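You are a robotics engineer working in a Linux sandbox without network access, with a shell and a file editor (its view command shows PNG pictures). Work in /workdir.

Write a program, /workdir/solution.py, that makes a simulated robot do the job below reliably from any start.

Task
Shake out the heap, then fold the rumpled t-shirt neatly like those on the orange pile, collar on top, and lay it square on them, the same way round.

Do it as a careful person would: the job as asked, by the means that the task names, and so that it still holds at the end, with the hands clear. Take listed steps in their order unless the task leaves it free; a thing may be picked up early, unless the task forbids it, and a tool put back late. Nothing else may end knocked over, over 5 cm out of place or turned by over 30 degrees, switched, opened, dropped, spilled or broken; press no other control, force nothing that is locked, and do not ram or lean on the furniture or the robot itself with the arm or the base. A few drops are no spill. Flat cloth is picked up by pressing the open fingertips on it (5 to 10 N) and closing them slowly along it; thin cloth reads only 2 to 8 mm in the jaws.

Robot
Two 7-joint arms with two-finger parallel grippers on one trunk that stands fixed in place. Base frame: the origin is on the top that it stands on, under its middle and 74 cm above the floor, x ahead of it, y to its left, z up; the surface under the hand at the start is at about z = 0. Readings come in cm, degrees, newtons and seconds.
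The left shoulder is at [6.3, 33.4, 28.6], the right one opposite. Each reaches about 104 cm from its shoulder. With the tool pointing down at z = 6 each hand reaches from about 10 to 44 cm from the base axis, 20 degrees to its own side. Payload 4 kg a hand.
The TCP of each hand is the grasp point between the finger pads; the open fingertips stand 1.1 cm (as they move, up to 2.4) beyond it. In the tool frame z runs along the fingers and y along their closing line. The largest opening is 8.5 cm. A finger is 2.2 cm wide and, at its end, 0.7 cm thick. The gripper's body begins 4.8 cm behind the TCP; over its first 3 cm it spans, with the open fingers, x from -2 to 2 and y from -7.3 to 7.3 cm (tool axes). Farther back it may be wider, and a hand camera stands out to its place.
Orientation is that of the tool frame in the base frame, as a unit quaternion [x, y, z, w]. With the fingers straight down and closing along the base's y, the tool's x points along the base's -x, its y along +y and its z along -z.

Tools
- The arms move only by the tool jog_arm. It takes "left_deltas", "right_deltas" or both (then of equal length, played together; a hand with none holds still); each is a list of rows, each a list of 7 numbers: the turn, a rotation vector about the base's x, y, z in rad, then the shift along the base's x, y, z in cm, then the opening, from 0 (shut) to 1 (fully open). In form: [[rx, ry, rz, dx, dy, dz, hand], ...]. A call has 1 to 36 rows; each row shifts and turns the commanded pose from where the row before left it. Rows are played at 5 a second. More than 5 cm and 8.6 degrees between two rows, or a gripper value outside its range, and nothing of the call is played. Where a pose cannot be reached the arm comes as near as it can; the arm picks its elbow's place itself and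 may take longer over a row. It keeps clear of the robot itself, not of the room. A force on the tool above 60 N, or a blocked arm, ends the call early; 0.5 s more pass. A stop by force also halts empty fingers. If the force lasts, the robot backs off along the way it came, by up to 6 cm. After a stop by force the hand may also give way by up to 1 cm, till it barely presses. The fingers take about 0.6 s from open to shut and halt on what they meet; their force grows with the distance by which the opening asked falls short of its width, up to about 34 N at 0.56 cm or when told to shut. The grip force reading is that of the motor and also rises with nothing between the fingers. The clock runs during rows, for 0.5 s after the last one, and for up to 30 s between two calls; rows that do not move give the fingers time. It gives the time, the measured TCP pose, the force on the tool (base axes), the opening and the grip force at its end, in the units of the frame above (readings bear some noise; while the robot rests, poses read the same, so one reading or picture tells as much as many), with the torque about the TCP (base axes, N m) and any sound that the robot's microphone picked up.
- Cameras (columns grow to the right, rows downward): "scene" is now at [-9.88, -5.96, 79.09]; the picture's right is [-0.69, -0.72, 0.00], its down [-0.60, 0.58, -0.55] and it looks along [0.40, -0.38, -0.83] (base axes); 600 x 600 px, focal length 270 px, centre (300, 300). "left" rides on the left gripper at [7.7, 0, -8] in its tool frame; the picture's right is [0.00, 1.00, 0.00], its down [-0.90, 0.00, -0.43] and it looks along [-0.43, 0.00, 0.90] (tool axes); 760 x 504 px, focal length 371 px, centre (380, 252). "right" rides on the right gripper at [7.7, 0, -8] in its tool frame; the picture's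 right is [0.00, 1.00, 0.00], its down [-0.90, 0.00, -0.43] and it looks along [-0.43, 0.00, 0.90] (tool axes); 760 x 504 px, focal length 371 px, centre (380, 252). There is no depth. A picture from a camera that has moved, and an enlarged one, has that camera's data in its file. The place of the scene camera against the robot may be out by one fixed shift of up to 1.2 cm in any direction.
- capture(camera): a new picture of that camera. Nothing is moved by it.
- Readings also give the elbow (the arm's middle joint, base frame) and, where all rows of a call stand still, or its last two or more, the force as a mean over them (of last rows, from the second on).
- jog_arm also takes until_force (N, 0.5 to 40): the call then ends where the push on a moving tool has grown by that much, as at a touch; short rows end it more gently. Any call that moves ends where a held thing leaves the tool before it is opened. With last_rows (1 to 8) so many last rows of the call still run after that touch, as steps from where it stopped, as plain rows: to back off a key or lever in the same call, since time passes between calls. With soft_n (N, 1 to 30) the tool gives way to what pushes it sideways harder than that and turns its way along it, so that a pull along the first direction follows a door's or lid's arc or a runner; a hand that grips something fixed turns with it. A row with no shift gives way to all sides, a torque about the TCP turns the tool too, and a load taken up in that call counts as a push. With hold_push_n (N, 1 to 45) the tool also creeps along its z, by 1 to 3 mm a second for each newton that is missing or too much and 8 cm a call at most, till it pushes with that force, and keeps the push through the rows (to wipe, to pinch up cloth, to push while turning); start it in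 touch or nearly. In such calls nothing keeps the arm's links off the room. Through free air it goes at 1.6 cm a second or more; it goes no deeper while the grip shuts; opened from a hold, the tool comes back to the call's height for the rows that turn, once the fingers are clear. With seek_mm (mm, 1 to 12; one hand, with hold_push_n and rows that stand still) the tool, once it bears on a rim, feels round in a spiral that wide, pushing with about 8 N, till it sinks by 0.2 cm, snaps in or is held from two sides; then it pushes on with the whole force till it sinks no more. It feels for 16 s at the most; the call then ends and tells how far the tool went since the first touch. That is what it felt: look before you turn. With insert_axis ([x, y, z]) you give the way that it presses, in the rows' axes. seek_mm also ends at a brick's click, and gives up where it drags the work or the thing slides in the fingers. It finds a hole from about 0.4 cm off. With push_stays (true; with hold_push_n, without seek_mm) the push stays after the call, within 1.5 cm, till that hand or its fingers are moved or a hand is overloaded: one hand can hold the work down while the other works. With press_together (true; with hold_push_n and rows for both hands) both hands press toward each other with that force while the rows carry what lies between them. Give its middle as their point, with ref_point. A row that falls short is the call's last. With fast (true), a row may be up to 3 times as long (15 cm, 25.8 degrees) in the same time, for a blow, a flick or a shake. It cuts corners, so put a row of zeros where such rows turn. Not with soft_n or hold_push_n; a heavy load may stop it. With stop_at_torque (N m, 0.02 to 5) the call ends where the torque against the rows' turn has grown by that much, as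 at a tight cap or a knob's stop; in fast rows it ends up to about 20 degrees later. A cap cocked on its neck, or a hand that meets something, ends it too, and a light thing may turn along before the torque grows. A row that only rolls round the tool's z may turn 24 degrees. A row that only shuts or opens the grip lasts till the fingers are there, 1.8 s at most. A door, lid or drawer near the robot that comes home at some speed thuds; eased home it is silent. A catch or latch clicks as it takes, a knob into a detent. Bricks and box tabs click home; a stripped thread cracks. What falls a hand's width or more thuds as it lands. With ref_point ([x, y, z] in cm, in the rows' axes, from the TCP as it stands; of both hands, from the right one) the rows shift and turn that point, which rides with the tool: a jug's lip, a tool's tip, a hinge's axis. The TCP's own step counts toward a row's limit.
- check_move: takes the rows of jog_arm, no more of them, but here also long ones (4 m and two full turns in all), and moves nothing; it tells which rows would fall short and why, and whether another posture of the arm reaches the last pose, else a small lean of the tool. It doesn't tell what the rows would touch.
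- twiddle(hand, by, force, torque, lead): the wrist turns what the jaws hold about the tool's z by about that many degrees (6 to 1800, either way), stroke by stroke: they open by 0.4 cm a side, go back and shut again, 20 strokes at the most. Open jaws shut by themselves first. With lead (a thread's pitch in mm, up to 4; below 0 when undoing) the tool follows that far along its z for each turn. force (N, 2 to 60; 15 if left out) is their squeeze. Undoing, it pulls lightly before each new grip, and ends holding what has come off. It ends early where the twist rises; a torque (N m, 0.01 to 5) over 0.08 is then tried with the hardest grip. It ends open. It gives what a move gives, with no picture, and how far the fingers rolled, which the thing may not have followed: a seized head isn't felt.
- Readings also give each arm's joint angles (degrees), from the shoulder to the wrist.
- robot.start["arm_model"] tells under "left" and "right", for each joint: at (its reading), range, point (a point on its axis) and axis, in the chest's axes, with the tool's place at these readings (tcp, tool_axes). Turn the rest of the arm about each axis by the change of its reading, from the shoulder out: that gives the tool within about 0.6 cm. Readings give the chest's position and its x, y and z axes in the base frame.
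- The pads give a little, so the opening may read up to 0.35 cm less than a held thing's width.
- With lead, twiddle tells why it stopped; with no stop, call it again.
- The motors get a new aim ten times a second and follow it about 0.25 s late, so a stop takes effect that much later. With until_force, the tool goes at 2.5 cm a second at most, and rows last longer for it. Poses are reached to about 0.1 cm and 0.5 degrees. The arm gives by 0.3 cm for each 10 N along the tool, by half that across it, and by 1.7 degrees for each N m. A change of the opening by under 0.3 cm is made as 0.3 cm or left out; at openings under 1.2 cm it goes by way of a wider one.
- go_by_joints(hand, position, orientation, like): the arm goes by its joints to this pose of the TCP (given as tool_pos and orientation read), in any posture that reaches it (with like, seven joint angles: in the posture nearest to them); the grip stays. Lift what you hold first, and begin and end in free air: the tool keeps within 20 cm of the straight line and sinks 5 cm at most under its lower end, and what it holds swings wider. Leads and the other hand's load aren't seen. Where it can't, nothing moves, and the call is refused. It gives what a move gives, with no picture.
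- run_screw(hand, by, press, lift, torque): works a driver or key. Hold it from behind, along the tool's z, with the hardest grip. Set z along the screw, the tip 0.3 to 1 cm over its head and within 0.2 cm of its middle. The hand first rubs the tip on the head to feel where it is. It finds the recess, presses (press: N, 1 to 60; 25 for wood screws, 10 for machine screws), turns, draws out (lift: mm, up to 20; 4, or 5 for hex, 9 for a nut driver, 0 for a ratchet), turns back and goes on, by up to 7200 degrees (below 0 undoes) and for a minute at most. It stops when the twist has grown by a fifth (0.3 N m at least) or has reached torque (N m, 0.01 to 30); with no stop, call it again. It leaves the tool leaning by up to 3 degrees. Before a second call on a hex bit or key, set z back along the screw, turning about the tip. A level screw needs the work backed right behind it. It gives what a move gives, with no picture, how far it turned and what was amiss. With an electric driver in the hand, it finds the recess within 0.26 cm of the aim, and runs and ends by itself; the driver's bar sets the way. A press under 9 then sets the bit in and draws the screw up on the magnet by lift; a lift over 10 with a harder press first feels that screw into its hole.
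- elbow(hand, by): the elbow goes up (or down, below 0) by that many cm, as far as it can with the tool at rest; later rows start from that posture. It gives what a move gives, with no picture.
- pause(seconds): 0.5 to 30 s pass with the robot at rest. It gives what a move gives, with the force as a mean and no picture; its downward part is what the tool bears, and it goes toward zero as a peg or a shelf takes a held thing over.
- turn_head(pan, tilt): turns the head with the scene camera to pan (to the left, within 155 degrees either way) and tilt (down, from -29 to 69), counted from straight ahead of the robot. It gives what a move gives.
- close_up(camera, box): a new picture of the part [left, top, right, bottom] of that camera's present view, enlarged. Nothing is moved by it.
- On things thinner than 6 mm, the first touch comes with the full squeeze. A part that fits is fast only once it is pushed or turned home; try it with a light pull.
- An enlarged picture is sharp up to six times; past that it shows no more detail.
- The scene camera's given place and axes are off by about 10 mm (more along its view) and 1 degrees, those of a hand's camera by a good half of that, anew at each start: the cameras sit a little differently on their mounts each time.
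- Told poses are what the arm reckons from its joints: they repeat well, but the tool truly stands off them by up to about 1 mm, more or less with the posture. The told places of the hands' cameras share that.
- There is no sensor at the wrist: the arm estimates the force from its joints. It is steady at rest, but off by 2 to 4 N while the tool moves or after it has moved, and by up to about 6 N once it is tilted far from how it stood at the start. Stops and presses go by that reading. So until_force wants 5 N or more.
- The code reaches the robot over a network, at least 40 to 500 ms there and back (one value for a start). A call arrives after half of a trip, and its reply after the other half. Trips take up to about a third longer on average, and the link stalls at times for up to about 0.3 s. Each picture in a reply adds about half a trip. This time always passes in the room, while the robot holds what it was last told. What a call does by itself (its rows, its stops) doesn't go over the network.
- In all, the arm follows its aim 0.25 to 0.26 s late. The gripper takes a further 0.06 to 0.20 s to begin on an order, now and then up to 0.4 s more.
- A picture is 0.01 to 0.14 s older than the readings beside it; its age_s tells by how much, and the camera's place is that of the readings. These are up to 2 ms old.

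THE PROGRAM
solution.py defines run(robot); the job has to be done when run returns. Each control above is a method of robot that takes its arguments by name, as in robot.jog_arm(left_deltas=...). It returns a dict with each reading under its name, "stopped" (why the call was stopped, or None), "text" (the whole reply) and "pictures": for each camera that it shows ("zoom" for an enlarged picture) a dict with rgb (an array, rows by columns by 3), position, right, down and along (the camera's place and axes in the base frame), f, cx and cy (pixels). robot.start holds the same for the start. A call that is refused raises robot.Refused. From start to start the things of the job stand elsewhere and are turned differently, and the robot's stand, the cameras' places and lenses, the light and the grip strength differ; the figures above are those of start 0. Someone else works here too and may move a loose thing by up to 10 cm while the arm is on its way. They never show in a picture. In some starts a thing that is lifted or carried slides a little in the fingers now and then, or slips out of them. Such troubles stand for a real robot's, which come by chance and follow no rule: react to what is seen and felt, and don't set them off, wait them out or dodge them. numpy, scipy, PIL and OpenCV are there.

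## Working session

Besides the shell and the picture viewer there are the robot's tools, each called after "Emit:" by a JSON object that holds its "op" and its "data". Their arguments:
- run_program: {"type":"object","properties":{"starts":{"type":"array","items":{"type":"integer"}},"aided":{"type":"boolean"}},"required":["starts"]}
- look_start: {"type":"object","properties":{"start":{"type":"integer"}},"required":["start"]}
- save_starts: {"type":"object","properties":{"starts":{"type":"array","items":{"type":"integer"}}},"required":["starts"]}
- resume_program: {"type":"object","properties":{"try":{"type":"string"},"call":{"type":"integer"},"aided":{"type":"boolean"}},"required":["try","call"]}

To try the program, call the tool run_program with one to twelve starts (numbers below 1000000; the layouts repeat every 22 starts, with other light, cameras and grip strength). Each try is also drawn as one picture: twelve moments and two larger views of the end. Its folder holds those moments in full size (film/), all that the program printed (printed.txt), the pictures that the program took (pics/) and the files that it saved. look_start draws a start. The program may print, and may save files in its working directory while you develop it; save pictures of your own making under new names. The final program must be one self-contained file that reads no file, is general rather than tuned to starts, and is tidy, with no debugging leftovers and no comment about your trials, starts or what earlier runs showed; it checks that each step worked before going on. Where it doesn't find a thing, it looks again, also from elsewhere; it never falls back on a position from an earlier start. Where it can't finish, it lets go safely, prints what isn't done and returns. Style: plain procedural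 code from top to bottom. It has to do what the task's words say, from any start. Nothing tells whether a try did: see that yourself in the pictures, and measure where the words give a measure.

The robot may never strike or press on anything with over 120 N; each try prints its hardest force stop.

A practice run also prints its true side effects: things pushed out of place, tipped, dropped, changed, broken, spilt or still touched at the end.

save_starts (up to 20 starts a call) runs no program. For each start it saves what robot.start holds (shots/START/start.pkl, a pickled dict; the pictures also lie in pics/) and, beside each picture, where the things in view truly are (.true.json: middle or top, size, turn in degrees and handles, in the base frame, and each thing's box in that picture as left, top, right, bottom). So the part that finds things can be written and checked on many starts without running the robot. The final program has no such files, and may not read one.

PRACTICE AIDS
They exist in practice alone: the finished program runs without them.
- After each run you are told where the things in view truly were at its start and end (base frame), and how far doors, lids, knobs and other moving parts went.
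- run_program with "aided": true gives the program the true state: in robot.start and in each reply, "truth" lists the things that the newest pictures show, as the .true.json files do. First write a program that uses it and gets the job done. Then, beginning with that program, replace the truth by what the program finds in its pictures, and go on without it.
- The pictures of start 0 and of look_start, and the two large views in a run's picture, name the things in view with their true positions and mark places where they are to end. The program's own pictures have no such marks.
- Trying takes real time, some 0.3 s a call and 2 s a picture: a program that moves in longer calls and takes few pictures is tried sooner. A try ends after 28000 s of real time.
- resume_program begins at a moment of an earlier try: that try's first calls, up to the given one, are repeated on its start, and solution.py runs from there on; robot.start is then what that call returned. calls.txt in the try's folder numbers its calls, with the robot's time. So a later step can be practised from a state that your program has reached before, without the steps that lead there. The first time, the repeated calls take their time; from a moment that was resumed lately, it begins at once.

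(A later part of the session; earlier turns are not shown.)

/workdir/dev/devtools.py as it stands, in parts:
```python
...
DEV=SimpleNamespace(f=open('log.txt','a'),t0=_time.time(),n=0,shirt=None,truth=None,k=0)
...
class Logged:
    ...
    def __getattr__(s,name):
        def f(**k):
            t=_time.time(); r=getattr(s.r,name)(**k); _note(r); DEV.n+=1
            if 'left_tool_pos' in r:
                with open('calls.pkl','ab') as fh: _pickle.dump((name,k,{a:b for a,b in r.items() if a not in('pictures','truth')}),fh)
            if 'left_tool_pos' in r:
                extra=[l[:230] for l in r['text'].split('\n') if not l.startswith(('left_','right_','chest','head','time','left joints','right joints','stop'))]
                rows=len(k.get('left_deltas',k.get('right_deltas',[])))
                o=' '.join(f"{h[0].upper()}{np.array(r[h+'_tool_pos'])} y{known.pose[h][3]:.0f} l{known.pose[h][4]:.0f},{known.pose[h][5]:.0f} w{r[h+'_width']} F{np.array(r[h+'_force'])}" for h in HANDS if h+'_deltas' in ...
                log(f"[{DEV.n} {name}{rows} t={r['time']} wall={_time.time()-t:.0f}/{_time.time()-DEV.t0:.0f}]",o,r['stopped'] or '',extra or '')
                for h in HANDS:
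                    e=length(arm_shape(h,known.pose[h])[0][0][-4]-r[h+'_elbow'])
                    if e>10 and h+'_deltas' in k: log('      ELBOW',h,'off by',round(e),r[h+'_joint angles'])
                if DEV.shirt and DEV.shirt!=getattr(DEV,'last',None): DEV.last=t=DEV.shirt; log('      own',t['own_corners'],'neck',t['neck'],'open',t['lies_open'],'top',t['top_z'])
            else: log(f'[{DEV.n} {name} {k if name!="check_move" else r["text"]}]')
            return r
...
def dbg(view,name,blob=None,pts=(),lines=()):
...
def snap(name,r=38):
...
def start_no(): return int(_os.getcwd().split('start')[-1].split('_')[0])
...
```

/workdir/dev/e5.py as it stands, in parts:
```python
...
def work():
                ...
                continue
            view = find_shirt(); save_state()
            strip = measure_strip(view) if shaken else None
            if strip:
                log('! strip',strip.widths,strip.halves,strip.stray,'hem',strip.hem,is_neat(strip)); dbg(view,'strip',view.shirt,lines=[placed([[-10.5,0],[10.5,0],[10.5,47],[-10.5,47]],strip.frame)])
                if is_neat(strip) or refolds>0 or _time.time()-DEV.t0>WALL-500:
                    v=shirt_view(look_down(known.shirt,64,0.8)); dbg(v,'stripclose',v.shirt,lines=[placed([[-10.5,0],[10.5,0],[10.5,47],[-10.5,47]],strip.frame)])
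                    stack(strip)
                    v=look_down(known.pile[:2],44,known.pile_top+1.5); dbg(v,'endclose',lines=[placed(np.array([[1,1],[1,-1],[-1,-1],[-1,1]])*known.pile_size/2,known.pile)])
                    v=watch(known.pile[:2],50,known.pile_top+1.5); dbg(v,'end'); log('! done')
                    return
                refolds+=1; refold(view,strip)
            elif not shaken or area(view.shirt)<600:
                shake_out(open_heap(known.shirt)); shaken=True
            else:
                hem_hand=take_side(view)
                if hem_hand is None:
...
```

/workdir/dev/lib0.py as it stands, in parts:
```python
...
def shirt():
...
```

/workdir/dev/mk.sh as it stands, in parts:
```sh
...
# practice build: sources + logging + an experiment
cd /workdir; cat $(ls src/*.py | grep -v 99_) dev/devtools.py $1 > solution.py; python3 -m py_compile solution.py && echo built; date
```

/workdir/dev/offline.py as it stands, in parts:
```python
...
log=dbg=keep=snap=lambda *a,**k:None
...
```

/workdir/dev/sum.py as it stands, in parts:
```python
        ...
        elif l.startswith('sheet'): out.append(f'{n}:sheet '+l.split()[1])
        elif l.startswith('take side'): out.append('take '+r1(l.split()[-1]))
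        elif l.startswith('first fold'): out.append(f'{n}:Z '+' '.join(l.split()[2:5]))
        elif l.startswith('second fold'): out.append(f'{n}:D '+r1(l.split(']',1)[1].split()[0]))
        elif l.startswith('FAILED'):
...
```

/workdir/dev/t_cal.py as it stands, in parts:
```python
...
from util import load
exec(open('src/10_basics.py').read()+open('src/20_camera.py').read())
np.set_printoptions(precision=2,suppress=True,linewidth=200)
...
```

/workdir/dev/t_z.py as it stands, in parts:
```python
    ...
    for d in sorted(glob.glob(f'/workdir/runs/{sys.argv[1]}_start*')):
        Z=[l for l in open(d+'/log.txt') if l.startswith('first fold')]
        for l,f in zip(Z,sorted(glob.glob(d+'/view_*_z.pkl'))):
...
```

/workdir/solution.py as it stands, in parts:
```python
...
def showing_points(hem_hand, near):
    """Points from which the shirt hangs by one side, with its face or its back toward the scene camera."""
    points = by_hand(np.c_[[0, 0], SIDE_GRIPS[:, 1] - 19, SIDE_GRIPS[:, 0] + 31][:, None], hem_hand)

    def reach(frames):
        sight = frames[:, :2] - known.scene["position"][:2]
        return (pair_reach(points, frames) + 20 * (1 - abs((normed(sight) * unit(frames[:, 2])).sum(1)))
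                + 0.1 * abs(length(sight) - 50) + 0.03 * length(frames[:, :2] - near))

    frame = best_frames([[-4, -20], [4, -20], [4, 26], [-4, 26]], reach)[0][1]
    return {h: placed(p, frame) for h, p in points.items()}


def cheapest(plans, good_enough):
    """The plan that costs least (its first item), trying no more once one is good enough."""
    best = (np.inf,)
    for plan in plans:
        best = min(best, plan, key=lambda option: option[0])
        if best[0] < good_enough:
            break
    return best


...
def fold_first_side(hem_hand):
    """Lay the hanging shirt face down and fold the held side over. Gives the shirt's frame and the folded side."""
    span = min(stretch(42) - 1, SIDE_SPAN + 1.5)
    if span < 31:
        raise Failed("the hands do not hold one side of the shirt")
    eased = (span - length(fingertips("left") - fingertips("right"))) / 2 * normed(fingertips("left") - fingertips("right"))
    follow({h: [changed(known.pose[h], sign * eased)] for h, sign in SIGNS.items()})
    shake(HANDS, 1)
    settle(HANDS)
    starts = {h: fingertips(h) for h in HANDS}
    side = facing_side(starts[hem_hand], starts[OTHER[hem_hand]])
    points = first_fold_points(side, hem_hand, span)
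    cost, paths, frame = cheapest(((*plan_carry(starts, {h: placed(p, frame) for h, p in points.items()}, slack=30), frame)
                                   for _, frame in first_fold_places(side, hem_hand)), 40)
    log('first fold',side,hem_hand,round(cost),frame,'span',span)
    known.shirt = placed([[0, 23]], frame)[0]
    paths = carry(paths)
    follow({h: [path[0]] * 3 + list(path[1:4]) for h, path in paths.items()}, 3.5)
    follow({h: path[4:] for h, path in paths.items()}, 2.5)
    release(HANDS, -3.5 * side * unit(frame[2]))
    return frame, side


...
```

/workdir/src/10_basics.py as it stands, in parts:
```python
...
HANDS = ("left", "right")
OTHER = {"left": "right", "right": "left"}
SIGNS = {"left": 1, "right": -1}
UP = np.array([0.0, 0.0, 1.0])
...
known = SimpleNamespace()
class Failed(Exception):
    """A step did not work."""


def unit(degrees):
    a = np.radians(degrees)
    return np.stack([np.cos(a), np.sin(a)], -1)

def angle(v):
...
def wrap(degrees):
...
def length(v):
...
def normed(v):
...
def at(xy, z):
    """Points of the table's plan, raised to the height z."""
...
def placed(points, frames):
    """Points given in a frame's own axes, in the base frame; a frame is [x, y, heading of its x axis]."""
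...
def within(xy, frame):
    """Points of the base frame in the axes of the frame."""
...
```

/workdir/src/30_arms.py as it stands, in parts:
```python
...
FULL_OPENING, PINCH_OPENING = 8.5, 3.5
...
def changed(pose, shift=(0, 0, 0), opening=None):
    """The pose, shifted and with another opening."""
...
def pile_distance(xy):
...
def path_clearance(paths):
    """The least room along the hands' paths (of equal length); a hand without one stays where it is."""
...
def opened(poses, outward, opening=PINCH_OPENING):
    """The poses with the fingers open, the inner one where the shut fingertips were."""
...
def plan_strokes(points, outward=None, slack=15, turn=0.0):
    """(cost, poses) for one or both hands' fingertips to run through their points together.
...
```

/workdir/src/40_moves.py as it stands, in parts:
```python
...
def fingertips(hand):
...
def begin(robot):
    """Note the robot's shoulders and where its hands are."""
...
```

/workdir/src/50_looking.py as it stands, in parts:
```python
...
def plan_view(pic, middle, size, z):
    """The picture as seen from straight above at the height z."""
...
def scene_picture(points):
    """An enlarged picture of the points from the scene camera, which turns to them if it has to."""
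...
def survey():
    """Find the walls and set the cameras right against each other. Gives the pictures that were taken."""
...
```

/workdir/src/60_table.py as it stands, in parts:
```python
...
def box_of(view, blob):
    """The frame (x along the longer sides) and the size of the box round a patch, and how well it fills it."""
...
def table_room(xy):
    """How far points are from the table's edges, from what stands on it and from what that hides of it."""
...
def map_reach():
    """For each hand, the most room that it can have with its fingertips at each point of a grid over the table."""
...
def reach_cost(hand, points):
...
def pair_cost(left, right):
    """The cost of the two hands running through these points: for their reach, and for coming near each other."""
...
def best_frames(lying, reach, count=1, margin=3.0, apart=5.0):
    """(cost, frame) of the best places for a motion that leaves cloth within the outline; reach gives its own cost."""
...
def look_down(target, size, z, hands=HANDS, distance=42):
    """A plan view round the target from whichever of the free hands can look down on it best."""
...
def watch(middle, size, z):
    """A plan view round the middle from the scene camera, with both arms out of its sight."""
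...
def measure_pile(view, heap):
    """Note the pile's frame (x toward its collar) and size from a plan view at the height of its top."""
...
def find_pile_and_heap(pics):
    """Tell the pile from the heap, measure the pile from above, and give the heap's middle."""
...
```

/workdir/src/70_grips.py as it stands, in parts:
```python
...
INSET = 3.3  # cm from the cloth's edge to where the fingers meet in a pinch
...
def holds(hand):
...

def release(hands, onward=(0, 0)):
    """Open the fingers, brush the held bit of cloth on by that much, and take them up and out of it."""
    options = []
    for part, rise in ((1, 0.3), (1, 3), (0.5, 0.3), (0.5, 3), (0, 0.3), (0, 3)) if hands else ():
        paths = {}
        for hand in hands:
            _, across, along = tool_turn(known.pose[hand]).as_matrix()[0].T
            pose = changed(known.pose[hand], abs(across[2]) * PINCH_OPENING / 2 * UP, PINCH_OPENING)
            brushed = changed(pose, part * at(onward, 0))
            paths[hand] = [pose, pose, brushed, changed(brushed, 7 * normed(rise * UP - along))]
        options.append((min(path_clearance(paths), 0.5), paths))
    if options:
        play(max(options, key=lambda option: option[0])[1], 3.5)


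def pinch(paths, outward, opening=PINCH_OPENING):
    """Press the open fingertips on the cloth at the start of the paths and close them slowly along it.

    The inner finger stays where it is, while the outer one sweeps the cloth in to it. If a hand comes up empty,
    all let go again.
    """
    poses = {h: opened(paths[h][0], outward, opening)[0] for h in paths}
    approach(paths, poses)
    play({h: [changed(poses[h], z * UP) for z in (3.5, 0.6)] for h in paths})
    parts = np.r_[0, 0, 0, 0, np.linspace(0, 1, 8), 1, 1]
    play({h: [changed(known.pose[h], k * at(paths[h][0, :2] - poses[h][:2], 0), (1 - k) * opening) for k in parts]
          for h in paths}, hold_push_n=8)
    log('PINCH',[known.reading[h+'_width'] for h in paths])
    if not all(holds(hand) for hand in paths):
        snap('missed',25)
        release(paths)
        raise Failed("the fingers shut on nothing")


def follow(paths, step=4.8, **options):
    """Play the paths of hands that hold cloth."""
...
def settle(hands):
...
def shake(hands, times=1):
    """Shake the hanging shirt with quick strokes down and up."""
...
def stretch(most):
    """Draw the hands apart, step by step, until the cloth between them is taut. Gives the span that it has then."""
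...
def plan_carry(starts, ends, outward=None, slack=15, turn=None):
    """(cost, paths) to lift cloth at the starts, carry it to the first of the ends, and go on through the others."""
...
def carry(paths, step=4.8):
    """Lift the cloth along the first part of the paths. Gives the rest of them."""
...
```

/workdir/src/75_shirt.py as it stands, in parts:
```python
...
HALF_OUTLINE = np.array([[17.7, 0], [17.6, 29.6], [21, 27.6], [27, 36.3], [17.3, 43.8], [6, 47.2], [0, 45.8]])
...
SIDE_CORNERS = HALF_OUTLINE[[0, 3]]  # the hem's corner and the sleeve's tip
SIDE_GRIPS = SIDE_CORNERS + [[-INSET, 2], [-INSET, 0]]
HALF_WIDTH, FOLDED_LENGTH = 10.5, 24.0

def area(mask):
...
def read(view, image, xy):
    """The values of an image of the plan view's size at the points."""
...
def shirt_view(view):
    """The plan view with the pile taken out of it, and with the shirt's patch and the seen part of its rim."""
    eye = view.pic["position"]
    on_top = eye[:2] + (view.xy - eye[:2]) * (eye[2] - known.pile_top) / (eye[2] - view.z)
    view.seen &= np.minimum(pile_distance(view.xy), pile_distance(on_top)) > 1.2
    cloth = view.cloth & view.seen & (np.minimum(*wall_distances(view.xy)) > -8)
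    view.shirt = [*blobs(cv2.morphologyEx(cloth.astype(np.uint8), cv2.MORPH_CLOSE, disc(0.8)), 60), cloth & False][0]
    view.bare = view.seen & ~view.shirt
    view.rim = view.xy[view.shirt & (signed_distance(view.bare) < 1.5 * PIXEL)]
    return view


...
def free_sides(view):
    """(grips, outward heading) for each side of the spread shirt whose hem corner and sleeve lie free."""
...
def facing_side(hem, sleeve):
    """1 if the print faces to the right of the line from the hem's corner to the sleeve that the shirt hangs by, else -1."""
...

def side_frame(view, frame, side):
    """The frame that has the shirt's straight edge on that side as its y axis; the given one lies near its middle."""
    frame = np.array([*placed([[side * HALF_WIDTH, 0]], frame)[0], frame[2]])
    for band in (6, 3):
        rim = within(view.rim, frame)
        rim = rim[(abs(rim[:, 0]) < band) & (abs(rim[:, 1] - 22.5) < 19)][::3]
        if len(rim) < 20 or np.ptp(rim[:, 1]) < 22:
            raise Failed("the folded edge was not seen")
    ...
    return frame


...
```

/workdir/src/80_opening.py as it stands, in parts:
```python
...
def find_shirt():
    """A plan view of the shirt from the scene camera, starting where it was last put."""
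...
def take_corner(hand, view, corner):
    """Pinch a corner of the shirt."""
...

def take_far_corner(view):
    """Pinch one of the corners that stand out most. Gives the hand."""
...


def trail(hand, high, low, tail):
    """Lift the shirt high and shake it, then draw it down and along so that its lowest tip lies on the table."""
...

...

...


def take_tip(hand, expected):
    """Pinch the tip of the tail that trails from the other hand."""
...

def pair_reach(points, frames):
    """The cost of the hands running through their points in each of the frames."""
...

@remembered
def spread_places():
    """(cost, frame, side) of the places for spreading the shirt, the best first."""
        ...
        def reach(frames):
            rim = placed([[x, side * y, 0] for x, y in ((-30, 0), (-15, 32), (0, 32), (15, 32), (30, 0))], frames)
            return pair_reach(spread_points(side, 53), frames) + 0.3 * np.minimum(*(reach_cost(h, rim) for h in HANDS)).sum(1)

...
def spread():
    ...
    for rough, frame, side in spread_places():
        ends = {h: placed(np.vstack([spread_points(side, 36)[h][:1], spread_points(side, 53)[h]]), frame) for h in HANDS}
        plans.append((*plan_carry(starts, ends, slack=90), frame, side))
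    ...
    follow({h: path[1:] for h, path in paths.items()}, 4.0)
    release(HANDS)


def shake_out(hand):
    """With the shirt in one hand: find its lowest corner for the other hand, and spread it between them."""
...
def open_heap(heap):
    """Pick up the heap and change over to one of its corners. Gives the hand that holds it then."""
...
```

```bash
cd /workdir; cat > src/85_folding.py <<'EOF'
# ---------------------------------------------------------------- the folds and their places
# The shirt is folded face down: one side, the other side, then the hem up to the shoulders. It is turned over
# onto the pile. A pair of paths has the hem's before the sleeve's, or that toward the shirt's +x before the other.

SIDE_SPAN = length(SIDE_GRIPS[1] - SIDE_GRIPS[0])
END_INSET = 2.1  # cm from the strip's sides to where the hands hold its ends
STRIP = np.array([[HALF_WIDTH, 0], [HALF_WIDTH, SHIRT_LENGTH], [-HALF_WIDTH, SHIRT_LENGTH], [-HALF_WIDTH, 0]])
ONCE_FOLDED = np.vstack([STRIP[:2], HALF_OUTLINE[-2::-1] * [-1, 1]])
SLANT = 0.12


def joined(*parts):
    """One pair of paths from pairs of points and pairs of paths."""
    return np.concatenate([np.reshape(part, (2, -1, 3)) for part in parts], 1)


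def over(starts, creases, height):
    """The paths on which held cloth goes from the starts to their mirror images beyond the creases."""
    out = (starts - creases)[:, None]
    rise = length(out) * [0.55, 0.72, 0.52, 0] + [1.5, 1.5, 1.5, height]
    return at(creases[:, None] + out * np.array([[0.65], [0], [-0.65], [-1]]), rise)


def first_fold_points(side, span=SIDE_SPAN):
    """The paths that lay down the shirt which hangs by one side, and fold that side over along side * x."""
    crease = np.array([[-31.5, 43], [-31, 38.5], [-22, 32], [-7.5, 19], [0.3, 9.3]] + [[HALF_WIDTH, 1.5]] * 4)
    flap = np.array([[0, 1]] * 4 + [[0.45, 0.89], [0.87, 0.5], [0, 0.8], [-0.7, 0.55], [-1, 0]])
    behind, pair = HALF_WIDTH - crease[:, 0], []
    for x, y in SIDE_GRIPS:
        across, up = (crease + (x - HALF_WIDTH + 0.6) * flap).T
        pair.append(np.c_[side * across, y + SLANT * behind, up + SLANT * (20 - y) * np.minimum(behind / 15, 1)])
    middle = np.mean(pair, 0)
    return middle + normed(pair - middle) * (span - np.linspace(0, 1.5, len(flap)))[:, None] / 2


def open_grips(side):
    """Where the open side is held, when the other one is folded along side * x."""
    return SIDE_GRIPS * [-side, 1]


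def second_fold_points(side, grips):
    return joined(at(grips, 2), over(grips, np.c_[[-side * HALF_WIDTH] * 2, grips[:, 1]], 1.8))


def end_grips(half_width, along):
    return np.c_[(half_width - END_INSET) * np.array([1, -1]), np.broadcast_to(along, 2)]


def halving_points(half_width=HALF_WIDTH, hem=0.0, crease=SHIRT_LENGTH / 2 - 0.5):
    grips = end_grips(half_width, hem + INSET)
    return joined(at(grips, 0), over(grips, end_grips(half_width, crease), 2.5))


def stacking_points(half_width=HALF_WIDTH, size=SHIRT_LENGTH / 2):
    """The paths, in the pile's frame, that lay down the folded shirt which hangs by its open end."""
    way = (-size / 2 - 1, size + 1), (-size / 2, size - 4.5), (-1.5, 11), (5, 5), (size / 2 - 3.6, 2.2)
    return np.array([[[x, y, known.pile_top + z] for x, z in way] for y in end_grips(half_width, 0)[:, 0]])


def pinch_cost(pair, first_hand, frame, outward, slack):
    """The planned cost of a pair of paths in the frame, which start with a pinch."""
    return plan_strokes(in_hands(pair, first_hand, frame), frame[2] + outward, slack)[0]


@remembered
def stacking_hand():
    """The hand that takes the folded shirt's +x side to the pile."""
    return min(HANDS, key=lambda hand: pinch_cost(stacking_points()[:, ::-1], hand, known.pile, 0, 0))


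@remembered
def strip_places():
    """Frames in which the shirt can be halved and picked up for the pile, and the cost of that in each."""
    halving, lifting = halving_points()[:, [0, 2, -1]], joined(*[at(end_grips(HALF_WIDTH, 43), z) for z in (0, 10)])

    def reach(frames):
        return rough_cost(lifting, stacking_hand(), frames) + np.minimum(*(rough_cost(halving, h, frames) for h in HANDS))

    places = [(cost - reach(frame) + pinch_cost(lifting, stacking_hand(), frame, 90, 15)
               + min(pinch_cost(halving, h, frame, -90, 45) for h in HANDS), *frame)
              for cost, frame in best_frames(STRIP, reach, 70, 3, 4)]
    places = np.array(sorted(places)[:25])
    log('strip places',stacking_hand(),places[:6].round().tolist())
    return places[:, 1:], places[:, 0]


@remembered
def second_fold_costs(side, hem_hand):
    """For each of the strip's places, the cost of the second fold and all that follows it."""
    points = second_fold_points(side, open_grips(side))[:, [0, 2, -1]]
    frames, costs = strip_places()
    return costs + [pinch_cost(points, hem_hand, frame, 90 + 90 * side, 30) for frame in frames]


def finishing_costs(side, hem_hand, frames):
    """For the once folded shirt in each frame, the cost of drawing it to each of the strip's places and finishing there."""
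    frames = np.asarray(frames)[..., None, :]
    shift = placed(open_grips(side), strip_places()[0]) - placed(open_grips(side), frames)
    pull, aside = ((shift * unit(frames[..., 2:] + turn)).sum(-1) for turn in (90 + 90 * side, 90))
    drawing = 0.1 * pull + 1.5 * np.maximum(2 - pull, 0) ** 2 + 0.4 * np.maximum(abs(aside) - 0.3 * abs(pull), 0) ** 2
    return drawing.sum(-1) + second_fold_costs(side, hem_hand)


@remembered
def first_fold_places(side, hem_hand, next_hand=None):
    """(cost, frame) of the best places for the first fold, and for the second one or for next_hand to take the other hem."""
    laying, taking = first_fold_points(side)[:, [-1, 5, 3, 1]], joined(*[at(open_grips(side), z) for z in (0, 5)])

    def reach(frames):
        cramped = (np.maximum(5 - table_room(placed(SIDE_CORNERS * [-side, 1], frames)), 0) ** 2).sum(-1)
        cost = rough_cost(laying, hem_hand, frames) + rough_cost(taking, next_hand or hem_hand, frames) + cramped
        return cost if next_hand else cost + finishing_costs(side, hem_hand, frames).min(-1)

    places = [(cost + pinch_cost(laying, hem_hand, frame, 0, 0) - rough_cost(laying, hem_hand, frame)
               + pinch_cost(taking, next_hand or hem_hand, frame, 90 + 90 * side, 30)
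               - rough_cost(taking, next_hand or hem_hand, frame), frame)
              for cost, frame in best_frames(ONCE_FOLDED * [side, 1], reach, 10, 4, 4)]
    places = sorted(places, key=lambda place: place[0])[:3]
    log('places',side,hem_hand,next_hand,[(round(c),f.round().tolist()) for c,f in places])
    return places


@remembered
def best_hold():
    """The side to fold first and the hand for its hem that suit the room best."""
    return min(((side, hand) for side in (1, -1) for hand in HANDS), key=lambda hold: first_fold_places(*hold)[0][0])


def laying_options(side, hem_hand):
    """(cost, frame, way, whether folding goes on from there) for laying down the shirt that hangs by that side.

    Where the room does not let the folding go on, it is laid so that its other side can be taken.
    """
    changing = first_fold_places(*best_hold())[0][0] + (50 if side != best_hold()[0] else 100)
    options = [(cost, frame, side, True) for cost, frame in first_fold_places(side, hem_hand)]
    options += [(cost + changing, frame, way, False) for way in (1, -1)
                for cost, frame in first_fold_places(way, hem_hand, best_hold()[1])]
    return sorted(options, key=lambda option: option[0])[:3]


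def showing_points(hem_hand, near):
    """Points from which the shirt hangs by one side, with its face or its back toward the scene camera."""
    points = np.c_[[0, 0], SIDE_GRIPS[:, 1] - 19, SIDE_GRIPS[:, 0] + 31][:, None]

    def reach(frames):
        sight = frames[:, :2] - known.scene["position"][:2]
        return (rough_cost(points, hem_hand, frames) + 20 * (1 - abs((normed(sight) * unit(frames[:, 2])).sum(1)))
                + 0.1 * abs(length(sight) - 50) + 0.03 * length(frames[:, :2] - near))

    return in_hands(points, hem_hand, best_frames([[-4, -20], [4, -20], [4, 26], [-4, 26]], reach)[0][1])


# ---------------------------------------------------------------- folding

def cheapest(plans, good_enough):
    """The plan that costs least (its first item), trying no more once one is good enough."""
    best = (np.inf,)
    for plan in plans:
        best = min(best, plan, key=lambda option: option[0])
        if best[0] < good_enough:
            break
    return best


def take_side(sides):
    """Hang the shirt by the hem's corner and the sleeve of one of the sides. Gives the hem's hand, or None if it cannot."""
    extra = {h: min(laying_options(side, h)[0][0] for side in (1, -1)) for h in HANDS}
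    extra = {h: 0.6 * (cost - min(extra.values())) for h, cost in extra.items()}
    options = [(pair_cost(**by_hand(at(grips, 0)[:, None], h)), by_hand(at(grips, 0), h), outward, h)
               for grips, outward in sides for h in HANDS]

    def plans():
        for rough, starts, outward, hand in sorted(options, key=lambda option: option[0] + extra[option[3]]):
            if rough < 90:
                cost, paths = plan_carry(starts, showing_points(hand, starts[hand][:2]), outward, 30)
                if path_clearance({h: opened(path[[0, 0]], outward) for h, path in paths.items()}) > 0.3:
                    yield cost + extra[hand], paths, outward, hand

    plan = cheapest(plans(), 60)
    log('take side',[round(o[0]) for o in options],plan[0])
    if plan[0] > 150:
        return None
    _, paths, outward, hem_hand = plan
    pinch(paths, outward)
    carry(paths)
    return hem_hand


def fold_first_side(hem_hand):
    """Lay the hanging shirt down and fold the held side over. Gives its frame and side, and whether folding can go on."""
    span = min(stretch(42) - 1, SIDE_SPAN + 1.5)
    if span < 31:
        raise Failed("the hands do not hold one side of the shirt")
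    apart = fingertips("left") - fingertips("right")
    follow({h: [changed(known.pose[h], sign * (span - length(apart)) / 2 * normed(apart))] for h, sign in SIGNS.items()})
    shake(HANDS, 1)
    settle(HANDS)
    starts = {h: fingertips(h) for h in HANDS}
    side = facing_side(starts[hem_hand], starts[OTHER[hem_hand]])

    def plans():
        for rough, frame, way, last in laying_options(side, hem_hand):
            cost, paths = plan_carry(starts, in_hands(first_fold_points(way, span), hem_hand, frame), slack=30)
            yield rough + 0.5 * cost, paths, frame, way, last

    cost, paths, frame, way, last = cheapest(plans(), laying_options(side, hem_hand)[0][0] + 25)
    log('first fold',way,hem_hand,round(cost),frame,'span',span,'side',side,last)
    known.shirt = placed([[-5 * way, 23]], frame)[0]
    paths = carry(paths)
    settle(HANDS)
    snap('zhang')
    follow({h: path[1:6] for h, path in paths.items()}, 3.5)
    follow({h: path[6:] for h, path in paths.items()}, 2.5)
    release(HANDS, -3.5 * way * unit(frame[2]))
    return frame, way, last


def take_open_side(frame, side):
    """Hang the once folded shirt by its other side. Gives the hem's hand."""
    frame, grips = open_side(find_shirt(), frame, side)
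    hem_hand = take_side([(placed(grips, frame), frame[2] + 90 + 90 * side)])
    if hem_hand is None:
        raise Failed("the shirt's open side is out of reach")
    return hem_hand


def draw_open_side(frame, side):
    """Pinch the open side and draw the shirt flat by it, to where it can be halved. Gives the plan for folding that side."""
    frame, grips = open_side(find_shirt(), frame, side)
    outward, flat = frame[2] + 90 + 90 * side, open_grips(side)
    flat[1, 1] = max(flat[1, 1], flat[0, 1] + (length(grips[1] - grips[0]) ** 2 - np.ptp(flat[:, 0]) ** 2) ** 0.5)
    costs = np.array([finishing_costs(side, h, frame) + rough_cost(at(grips, 0)[:, None], h, frame) for h in HANDS])

    def plans():
        for k, place in zip(*np.unravel_index(np.argsort(costs, None)[:5], costs.shape)):
            hand, goal = HANDS[k], strip_places()[0][place]
            starts, ends = in_hands(at(grips, 0)[:, None], hand, frame), in_hands(second_fold_points(side, flat), hand, goal)
            points = {h: np.vstack([starts[h], starts[h] + 2 * UP, ends[h]]) for h in HANDS}
            for path in points.values():
                path[1:, 2] = np.maximum(path[1:, 2], known.pile_top + 1.5 - np.maximum(pile_distance(path[1:]) - 3, 0))
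            cost, paths = plan_strokes(points, outward, 30, wrap(goal[2] - frame[2]) * (np.arange(7) > 1))
            yield costs[k, place] + 0.5 * cost, paths, points, hand, goal

    cost, paths, points, hem_hand, goal = cheapest(plans(), costs.min() + 15)
    log('second fold',side,hem_hand,round(cost),round(costs.min()),frame,goal,grips.tolist())
    pinch(paths, outward)
    known.shirt = placed([[0, 23]], goal)[0]
    follow({h: path[[1, 2, 2]] for h, path in paths.items()}, 2.5)
    return goal, hem_hand, {h: changed(path[3:], -points[h][3:]) for h, path in paths.items()}


def fold_second_side(frame, side):
    """Fold the open side over, so that the strip is as wide as the pile. Gives the strip's frame."""
    frame, hem_hand, paths = draw_open_side(frame, side)
    view = shirt_view(plan_view(scene_picture(at(placed(STRIP * [1.8, 1], frame), 0)), known.shirt, 70, 0.5))
    seen = crease_frame(view, frame, side)
    log('! drawn',None if seen is None else (within(seen[:2],frame),wrap(seen[2]-frame[2]))); dbg(view,'drawn',view.shirt,lines=[placed(STRIP,frame if seen is None else seen)]); log('FRAME drawn',frame)
    frame = frame if seen is None else seen
    grips = within([fingertips(hem_hand), fingertips(OTHER[hem_hand])], frame)
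    points = in_hands(second_fold_points(side, grips)[:, 1:], hem_hand, frame)
    follow({h: changed(paths[h], points[h]) for h in HANDS}, 2.5)
    release(HANDS, 3.5 * side * unit(frame[2]))
    return frame


def halve(frame):
    """Fold the strip's hem up to its shoulders. Gives its frame."""
    frame, half_width, hem, crease = measure_strip(find_shirt(), frame)
    points = halving_points(half_width, hem, crease)
    cost, paths = cheapest((plan_strokes(in_hands(points, h, frame), frame[2] - 90, 45) for h in HANDS), 20)
    log('! halve',round(cost))
    pinch(paths, frame[2] - 90)
    known.shirt = placed([[0, 35]], frame)[0]
    follow({h: path[1:] for h, path in paths.items()}, 3.0)
    release(HANDS, 3.5 * unit(frame[2] + 90))
    return frame


def stack(frame):
    """Lift the folded shirt by its open end and turn it over onto the pile."""
    measure_pile(look_down(known.pile, 48, known.pile_top), known.shirt)
    frame, size, end = measure_packet(shirt_view(look_down(known.shirt, 50, 1.0)), frame)
    starts = by_hand(placed(at(end_grips(size[0] / 2, end - 3.6), 0), frame), stacking_hand())
    ends = in_hands(stacking_points(size[0] / 2, size[1]), stacking_hand(), known.pile)
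    cost, paths = plan_carry(starts, ends, frame[2] + 90, 15)
    log('stack',round(cost))
    pinch(paths, frame[2] + 90, 4.0, 1.4)
    paths = carry(paths, 3.5)
    settle(HANDS)
    snap('over',26)
    follow({h: path[1:] for h, path in paths.items()}, 2.5)
    known.shirt = known.pile[:2]
    snap('down',22)
    release(HANDS, 3.5 * unit(known.pile[2]))


def check_stack():
    v=look_down(known.pile[:2],44,known.pile_top+1.0); dbg(v,'endclose',lines=[placed(np.array([[1,1],[1,-1],[-1,-1],[-1,1]])*known.pile_size/2,known.pile)])
    v=watch(known.pile[:2],50,known.pile_top+1.0); dbg(v,'end'); log('! done')


EOF
cat > src/99_run.py <<'EOF'
# ---------------------------------------------------------------- the job

def retried(step, *arguments):
    """Do a step, and again with a new look if the fingers missed the cloth."""
    for _ in range(2):
        try:
            return step(*arguments)
        except Missed as why:
            print(f"Trying again: {why}.")
            log('FAILED',why,[f.name for f in _tb.extract_tb(_sys.exc_info()[2])][1:])
    return step(*arguments)


def hang_by_side():
    """Shake the shirt out until one side lies free, and hang it by that. Gives the hem's hand."""
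    for _ in range(10):
        view = find_shirt()
        if known.held is None or area(view.shirt) < 600:
            dev_gate()
            shake_out(open_heap(known.shirt))
        else:
            hem_hand = take_side(free_sides(view))
            if hem_hand:
                return hem_hand
            dev_gate()
            shake_out(take_far_corner(view, OTHER[best_hold()[1]]))
    raise Failed("the shirt did not come open")


def fold_and_stack():
    frame, side, ready = fold_first_side(retried(hang_by_side))
    for _ in range(3):
        if not ready:
            frame, side, ready = fold_first_side(retried(take_open_side, frame, side))
    if not ready:
        raise Failed("the shirt does not lie so that it can be folded")
    frame = retried(fold_second_side, frame, side)
    frame = retried(halve, frame)
    retried(stack, frame)
    check_stack()


def run(robot):
    begin(robot)
    shots = survey()
    map_reach()
    known.shirt, known.held = find_pile_and_heap([pic for _, pic in shots]), None
    for side in (1, -1):
        for hand in HANDS:
            laying_options(side, hand)
    spread_places()
    for _ in range(8):
        try:
            fold_and_stack()
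            return
        except Failed as why:
            print(f"Starting over: {why}.")
            log('FAILED',why,[f.name for f in _tb.extract_tb(_sys.exc_info()[2])][1:])
            let_go()
    print("Not done: the shirt does not lie neatly folded on the pile.")
EOF
python3 - <<'EOF'
import re
def sub(f,a,b,n=1):
    s=open(f).read(); assert s.count(a)>=1,(f,a); open(f,'w').write(s.replace(a,b) if n==0 else s.replace(a,b,n))
sub('src/10_basics.py','''    """A step did not work."""
''','''    """A step did not work."""


class Missed(Failed):
    """The fingers did not get hold of the cloth, which lies about as before."""
''')
g='src/70_grips.py'
sub(g,'''def release(hands, onward=(0, 0)):
    """Open the fingers, brush the held bit of cloth on by that much, and take them up and out of it."""
''','''def release(hands, onward=(0, 0)):
    """Open the fingers, brush the held bit of cloth on by that much (for all hands or each), and take them out of it."""
''')
sub(g,'''        for hand in hands:
            _, across''','''        for hand, brush in zip(hands, np.broadcast_to(onward, (len(hands), 2))):
            _, across''')
sub(g,'part * at(onward, 0)','part * at(brush, 0)')
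sub(g,'def pinch(paths, outward, opening=PINCH_OPENING):','def pinch(paths, outward, opening=PINCH_OPENING, thickness=0.6):')
sub(g,'for z in (3.5, 0.6)]','for z in (thickness + 3, thickness)]')
sub(g,'raise Failed("the fingers shut on nothing")','raise Missed("the fingers shut on nothing")')
s='src/75_shirt.py'
sub(s,'HALF_WIDTH, FOLDED_LENGTH = 10.5, 24.0','HALF_WIDTH, SHIRT_LENGTH = 10.6, 46.5  # with both sides folded')
t=open(s).read(); t=t[:t.index('def side_frame')]+'''def crease_frame(view, frame, side):
    """The frame, moved and turned so that the shirt's straight edge lies at x = side * HALF_WIDTH; None if none is seen."""
    for band in (6, 3):
        rim = within(view.rim, frame) - [side * HALF_WIDTH, 0]
        rim = rim[(abs(rim[:, 0]) < band) & (abs(rim[:, 1] - 22.5) < 19)][::3]
        if len(rim) < 20 or np.ptp(rim[:, 1]) < 18:
            return None
        slope, offset = theilslopes(rim[:, 0], rim[:, 1], method="joint")[:2]
        frame = np.array([*placed([[offset, 0]], frame)[0], frame[2] - np.degrees(np.arctan(slope))])
    return frame


def open_side(view, frame, side):
    """The frame of the once folded shirt, and in it the grips at the hem's corner and the sleeve of its open side."""
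    log('FRAME z',frame)
    planned, frame = frame, crease_frame(view, frame, side)
    dbg(view,'z',view.shirt,lines=[placed(ONCE_FOLDED*[side,1],planned if frame is None else frame)])
    if frame is None:
        raise Failed("the first fold has no straight edge")
    rim = within(view.rim, frame) * [-side, 1]
    corner = rim[np.argmax(rim @ [0.6, -0.8])]
    hem = rim[np.argmax(rim[:, 0] - 3 * abs(rim[:, 1] - corner[1] - 2))]
    sleeve = rim[np.argmax(rim @ [0.96, 0.28] - 3 * np.maximum(hem[1] + 24 - rim[:, 1], 0))]
    grips = (np.array([hem, sleeve]) - [INSET, 0]) * [-side, 1]
    shift = [0, grips[0, 1] - SIDE_GRIPS[0, 1]]
    log('! open',within(frame[:2],planned),wrap(frame[2]-planned[2]).round(),hem,sleeve)
    return np.array([*placed([shift], frame)[0], frame[2]]), grips - shift


def reach_along(points, xs):
    """How far the points reach along y at each of the xs."""
    return np.array([points[abs(points[:, 0] - x) < 1.2, 1].max() for x in xs])


def measure_strip(view, frame):
    """The frame of the shirt with both sides folded, its half width, its hem's place at the grips, and where to halve it."""
    log('FRAME strip',frame); dbg(view,'strip',view.shirt,lines=[placed(STRIP,frame)])
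    edges = [crease_frame(view, frame, side) for side in (1, -1)]
    if any(edge is None for edge in edges):
        raise Failed("the strip has no straight sides")
    ends = np.array([placed([[side * HALF_WIDTH, 0], [side * HALF_WIDTH, 45]], edge) for side, edge in zip((1, -1), edges)])
    frame = np.array([*ends[:, 0].mean(0), angle(ends[:, 1].mean(0) - ends[:, 0].mean(0)) - 90])
    widths, points = length(ends[0] - ends[1]), within(view.xy[view.shirt], frame)
    across = np.linspace(-1, 1, 7) * (widths.min() / 2 - END_INSET)
    hem, shoulders = -reach_along(points * [1, -1], across), reach_along(points, across)
    log('! strip',widths,'out',np.ptp(points[:,0]).round(1),'hem',hem,'shoulders',shoulders)
    return frame, widths[0] / 2, hem[[-1, 0]], (np.sort(hem)[1] + np.median(shoulders) - 1) / 2


def measure_packet(view, frame):
    """The frame at the middle of the folded shirt, its width and length, and its open end's place at the grips."""
    log('FRAME packet',frame)
    if not view.shirt.any():
        raise Failed("the folded shirt was not seen")
    box, size, fill = box_of(view, view.shirt)
    quarters = round((frame[2] - box[2]) / 90)
    frame, size = box + [0, 0, 90 * quarters], np.roll(size, quarters)
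    end = reach_along(within(view.xy[view.shirt], frame), end_grips(size[0] / 2, 0)[:, 0])
    log('! packet',size,round(fill,2),end); dbg(view,'packet',view.shirt,lines=[placed(np.array([[1,1],[1,-1],[-1,-1],[-1,1]])*size/2,frame)])
    return frame, size, end


'''
open(s,'w').write(t)
o='src/80_opening.py'
t=open(o).read()
t=t[:t.index('def take_far_corner')]+'''def take_far_corner(view, best_hand):
    """Pinch a corner that stands out, far from where the shirt was last held; best_hand does if it can. Gives the hand."""
    middle, rim = view.xy[view.shirt].mean(0), view.rim
    corners = rim[np.unique(np.argmax(rim @ unit(np.arange(0, 360, 15)).T, 0))]
    grips = at(corners - INSET * normed(corners - middle), 0)
    bluntness = np.array([area(view.shirt & (length(view.xy - corner) < 8)) for corner in corners])
    costs = 0.2 * bluntness - length(corners[:, None] - known.held).min(1) + np.random.default_rng().normal(0, 1, len(corners))
    hand, corner = np.unravel_index(np.argmin([costs + 0.5 * reach_cost(h, grips) + 8 * (h != best_hand) for h in HANDS]),
                                    (2, len(corners)))
    dbg(view,'apex',view.shirt,[corners[corner],*known.held])
    take_corner(HANDS[hand], view, corners[corner])
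    return HANDS[hand]


'''+t[t.index('def trail'):]
t=t[:t.index('def take_tip')]+'''def take_tip(hand, tip):
    """Pinch the tip of the tail that trails from the other hand, looking for it anew if that fails."""
    holder = fingertips(OTHER[hand])[:2]
    for tries_left in (2, 1, 0):
        view = shirt_view(look_down(tip, 70, 0.5, [hand], 46 - 4 * tries_left))
        if view.shirt.any():
            points = view.xy[view.shirt]
            tip = points[np.argmax(points @ normed(tip - holder))]
            dbg(view,'tip',view.shirt,[tip,holder]); log('tip',tip)
            try:
                return take_corner(hand, view, tip)
            except Missed:
                pass
    raise Failed("the shirt's tip was not caught")


def by_hand(pair, first_hand):
    return dict(zip((first_hand, OTHER[first_hand]), pair))


def in_hands(pair, first_hand, frames):
    """Each hand's path of the pair, placed in the frames."""
    return by_hand([placed(points, frames) for points in pair], first_hand)


def rough_cost(pair, first_hand, frames):
    return pair_cost(**in_hands(pair, first_hand, frames))


def spread_points(side, span, drop=35):
    """The left and the right hand's paths that lay down a sheet which hangs from them; it comes to lie toward side * y."""
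    way = (drop + 2.5, drop + 4), (drop + 2, drop - 1), (drop / 2 + 2, drop / 2 + 2.5), (1.5, 6), (0, 1)
    return np.array([[[sign * span / 2, side * y, z] for y, z in way] for sign in (1, -1)])


'''+t[t.index('@remembered\ndef spread_places'):]
t=t.replace('return pair_reach(spread_points(side, 53), frames) + 0.3 * np.minimum(*(reach_cost(h, rim) for h in HANDS)).sum(1)',
 'return (rough_cost(spread_points(side, 53), "left", frames)\n                    + 0.3 * np.minimum(*(reach_cost(h, rim) for h in HANDS)).sum(1))')
t=t.replace('ends = {h: placed(np.vstack([spread_points(side, 36)[h][:1], spread_points(side, 53)[h]]), frame) for h in HANDS}',
 'ends = in_hands(np.hstack([spread_points(side, 36)[:, :1], spread_points(side, 53)]), "left", frame)')
t=t.replace('''4.0)
    release(HANDS)
''','''4.0)
    known.held = np.array([fingertips(h)[:2] for h in HANDS])
    release(HANDS, 3 * unit(frame[2] + np.array([0, 180])))
''')
t=t.rstrip()+'''


def let_go():
    """Let down what the hands hold, on the free table, and open them."""
    holding = [h for h in HANDS if holds(h) and fingertips(h)[2] > 9][:1]
    try:
        release([h for h in HANDS if not known.pose[h][6] and h not in holding])
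        for hand in holding:
            trail(hand, max(fingertips(hand)[2], 30), 4, 0)
    except Failed as why:
        print(f"Letting go where the hands are: {why}.")
    release([h for h in HANDS if not known.pose[h][6]])
    known.held = None if holding or known.held is None else known.shirt[None]


'''
open(o,'w').write(t)
EOF
cat > dev/e6.py <<'EOF'
import sys as _sys
class OutOfTime(Exception): pass
WALL,GATE=5300,2950
def dev_gate():
    if _time.time()-DEV.t0>GATE: raise OutOfTime()
_run=run
def run(robot):
    global SLANT
    SLANT=VARIANT.get(start_no()%22,0.12); log('! slant',SLANT)
    try: _run(Logged(robot))
    except OutOfTime: log('! out of wall time')
    except Exception: log(_tb.format_exc()); print(_tb.format_exc()[-300:])
VARIANT={1:0.12,2:0.25,3:0,5:0.12,6:0.25,7:0,9:0.12,13:0.25,17:0.12,20:0,0:0.25,8:0.12}
EOF
python3 - <<'EOF'
f='/workdir/dev/devtools.py'; s=open(f).read()
s=s.replace("            t=_time.time(); r=getattr","            if _time.time()-DEV.t0>WALL: raise OutOfTime()\n            t=_time.time(); r=getattr")
open(f,'w').write(s)
EOF
sed -i 's/cat $(ls src\/\*.py | grep -v 99_)/cat src\/*.py/' dev/mk.sh; cat dev/mk.sh; bash dev/mk.sh dev/e6.py; cat dev/offline.py
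```

```text
#!/bin/bash
# practice build: sources + logging + an experiment
cd /workdir; cat src/*.py dev/devtools.py $1 > solution.py; python3 -m py_compile solution.py && echo built; date
built
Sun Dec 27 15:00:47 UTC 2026
import sys,glob,time,pickle; sys.path.insert(0,'/workdir/dev')
from layouts import ROOM,PILE
exec(''.join(open(f).read() for f in sorted(glob.glob('/workdir/src/*.py'))))
np.set_printoptions(precision=1,suppress=True,linewidth=200)
log=dbg=keep=snap=lambda *a,**k:None
STACK=1
def fake(i):
    s=pickle.load(open(f'/workdir/shots/{i}/start.pkl','rb')); begin(SimpleNamespace(start=s)); known.room=np.array(ROOM[i%22],float); known.scene={k:np.array(v) for k,v in s["pictures"]["scene"].items()}; return s
```

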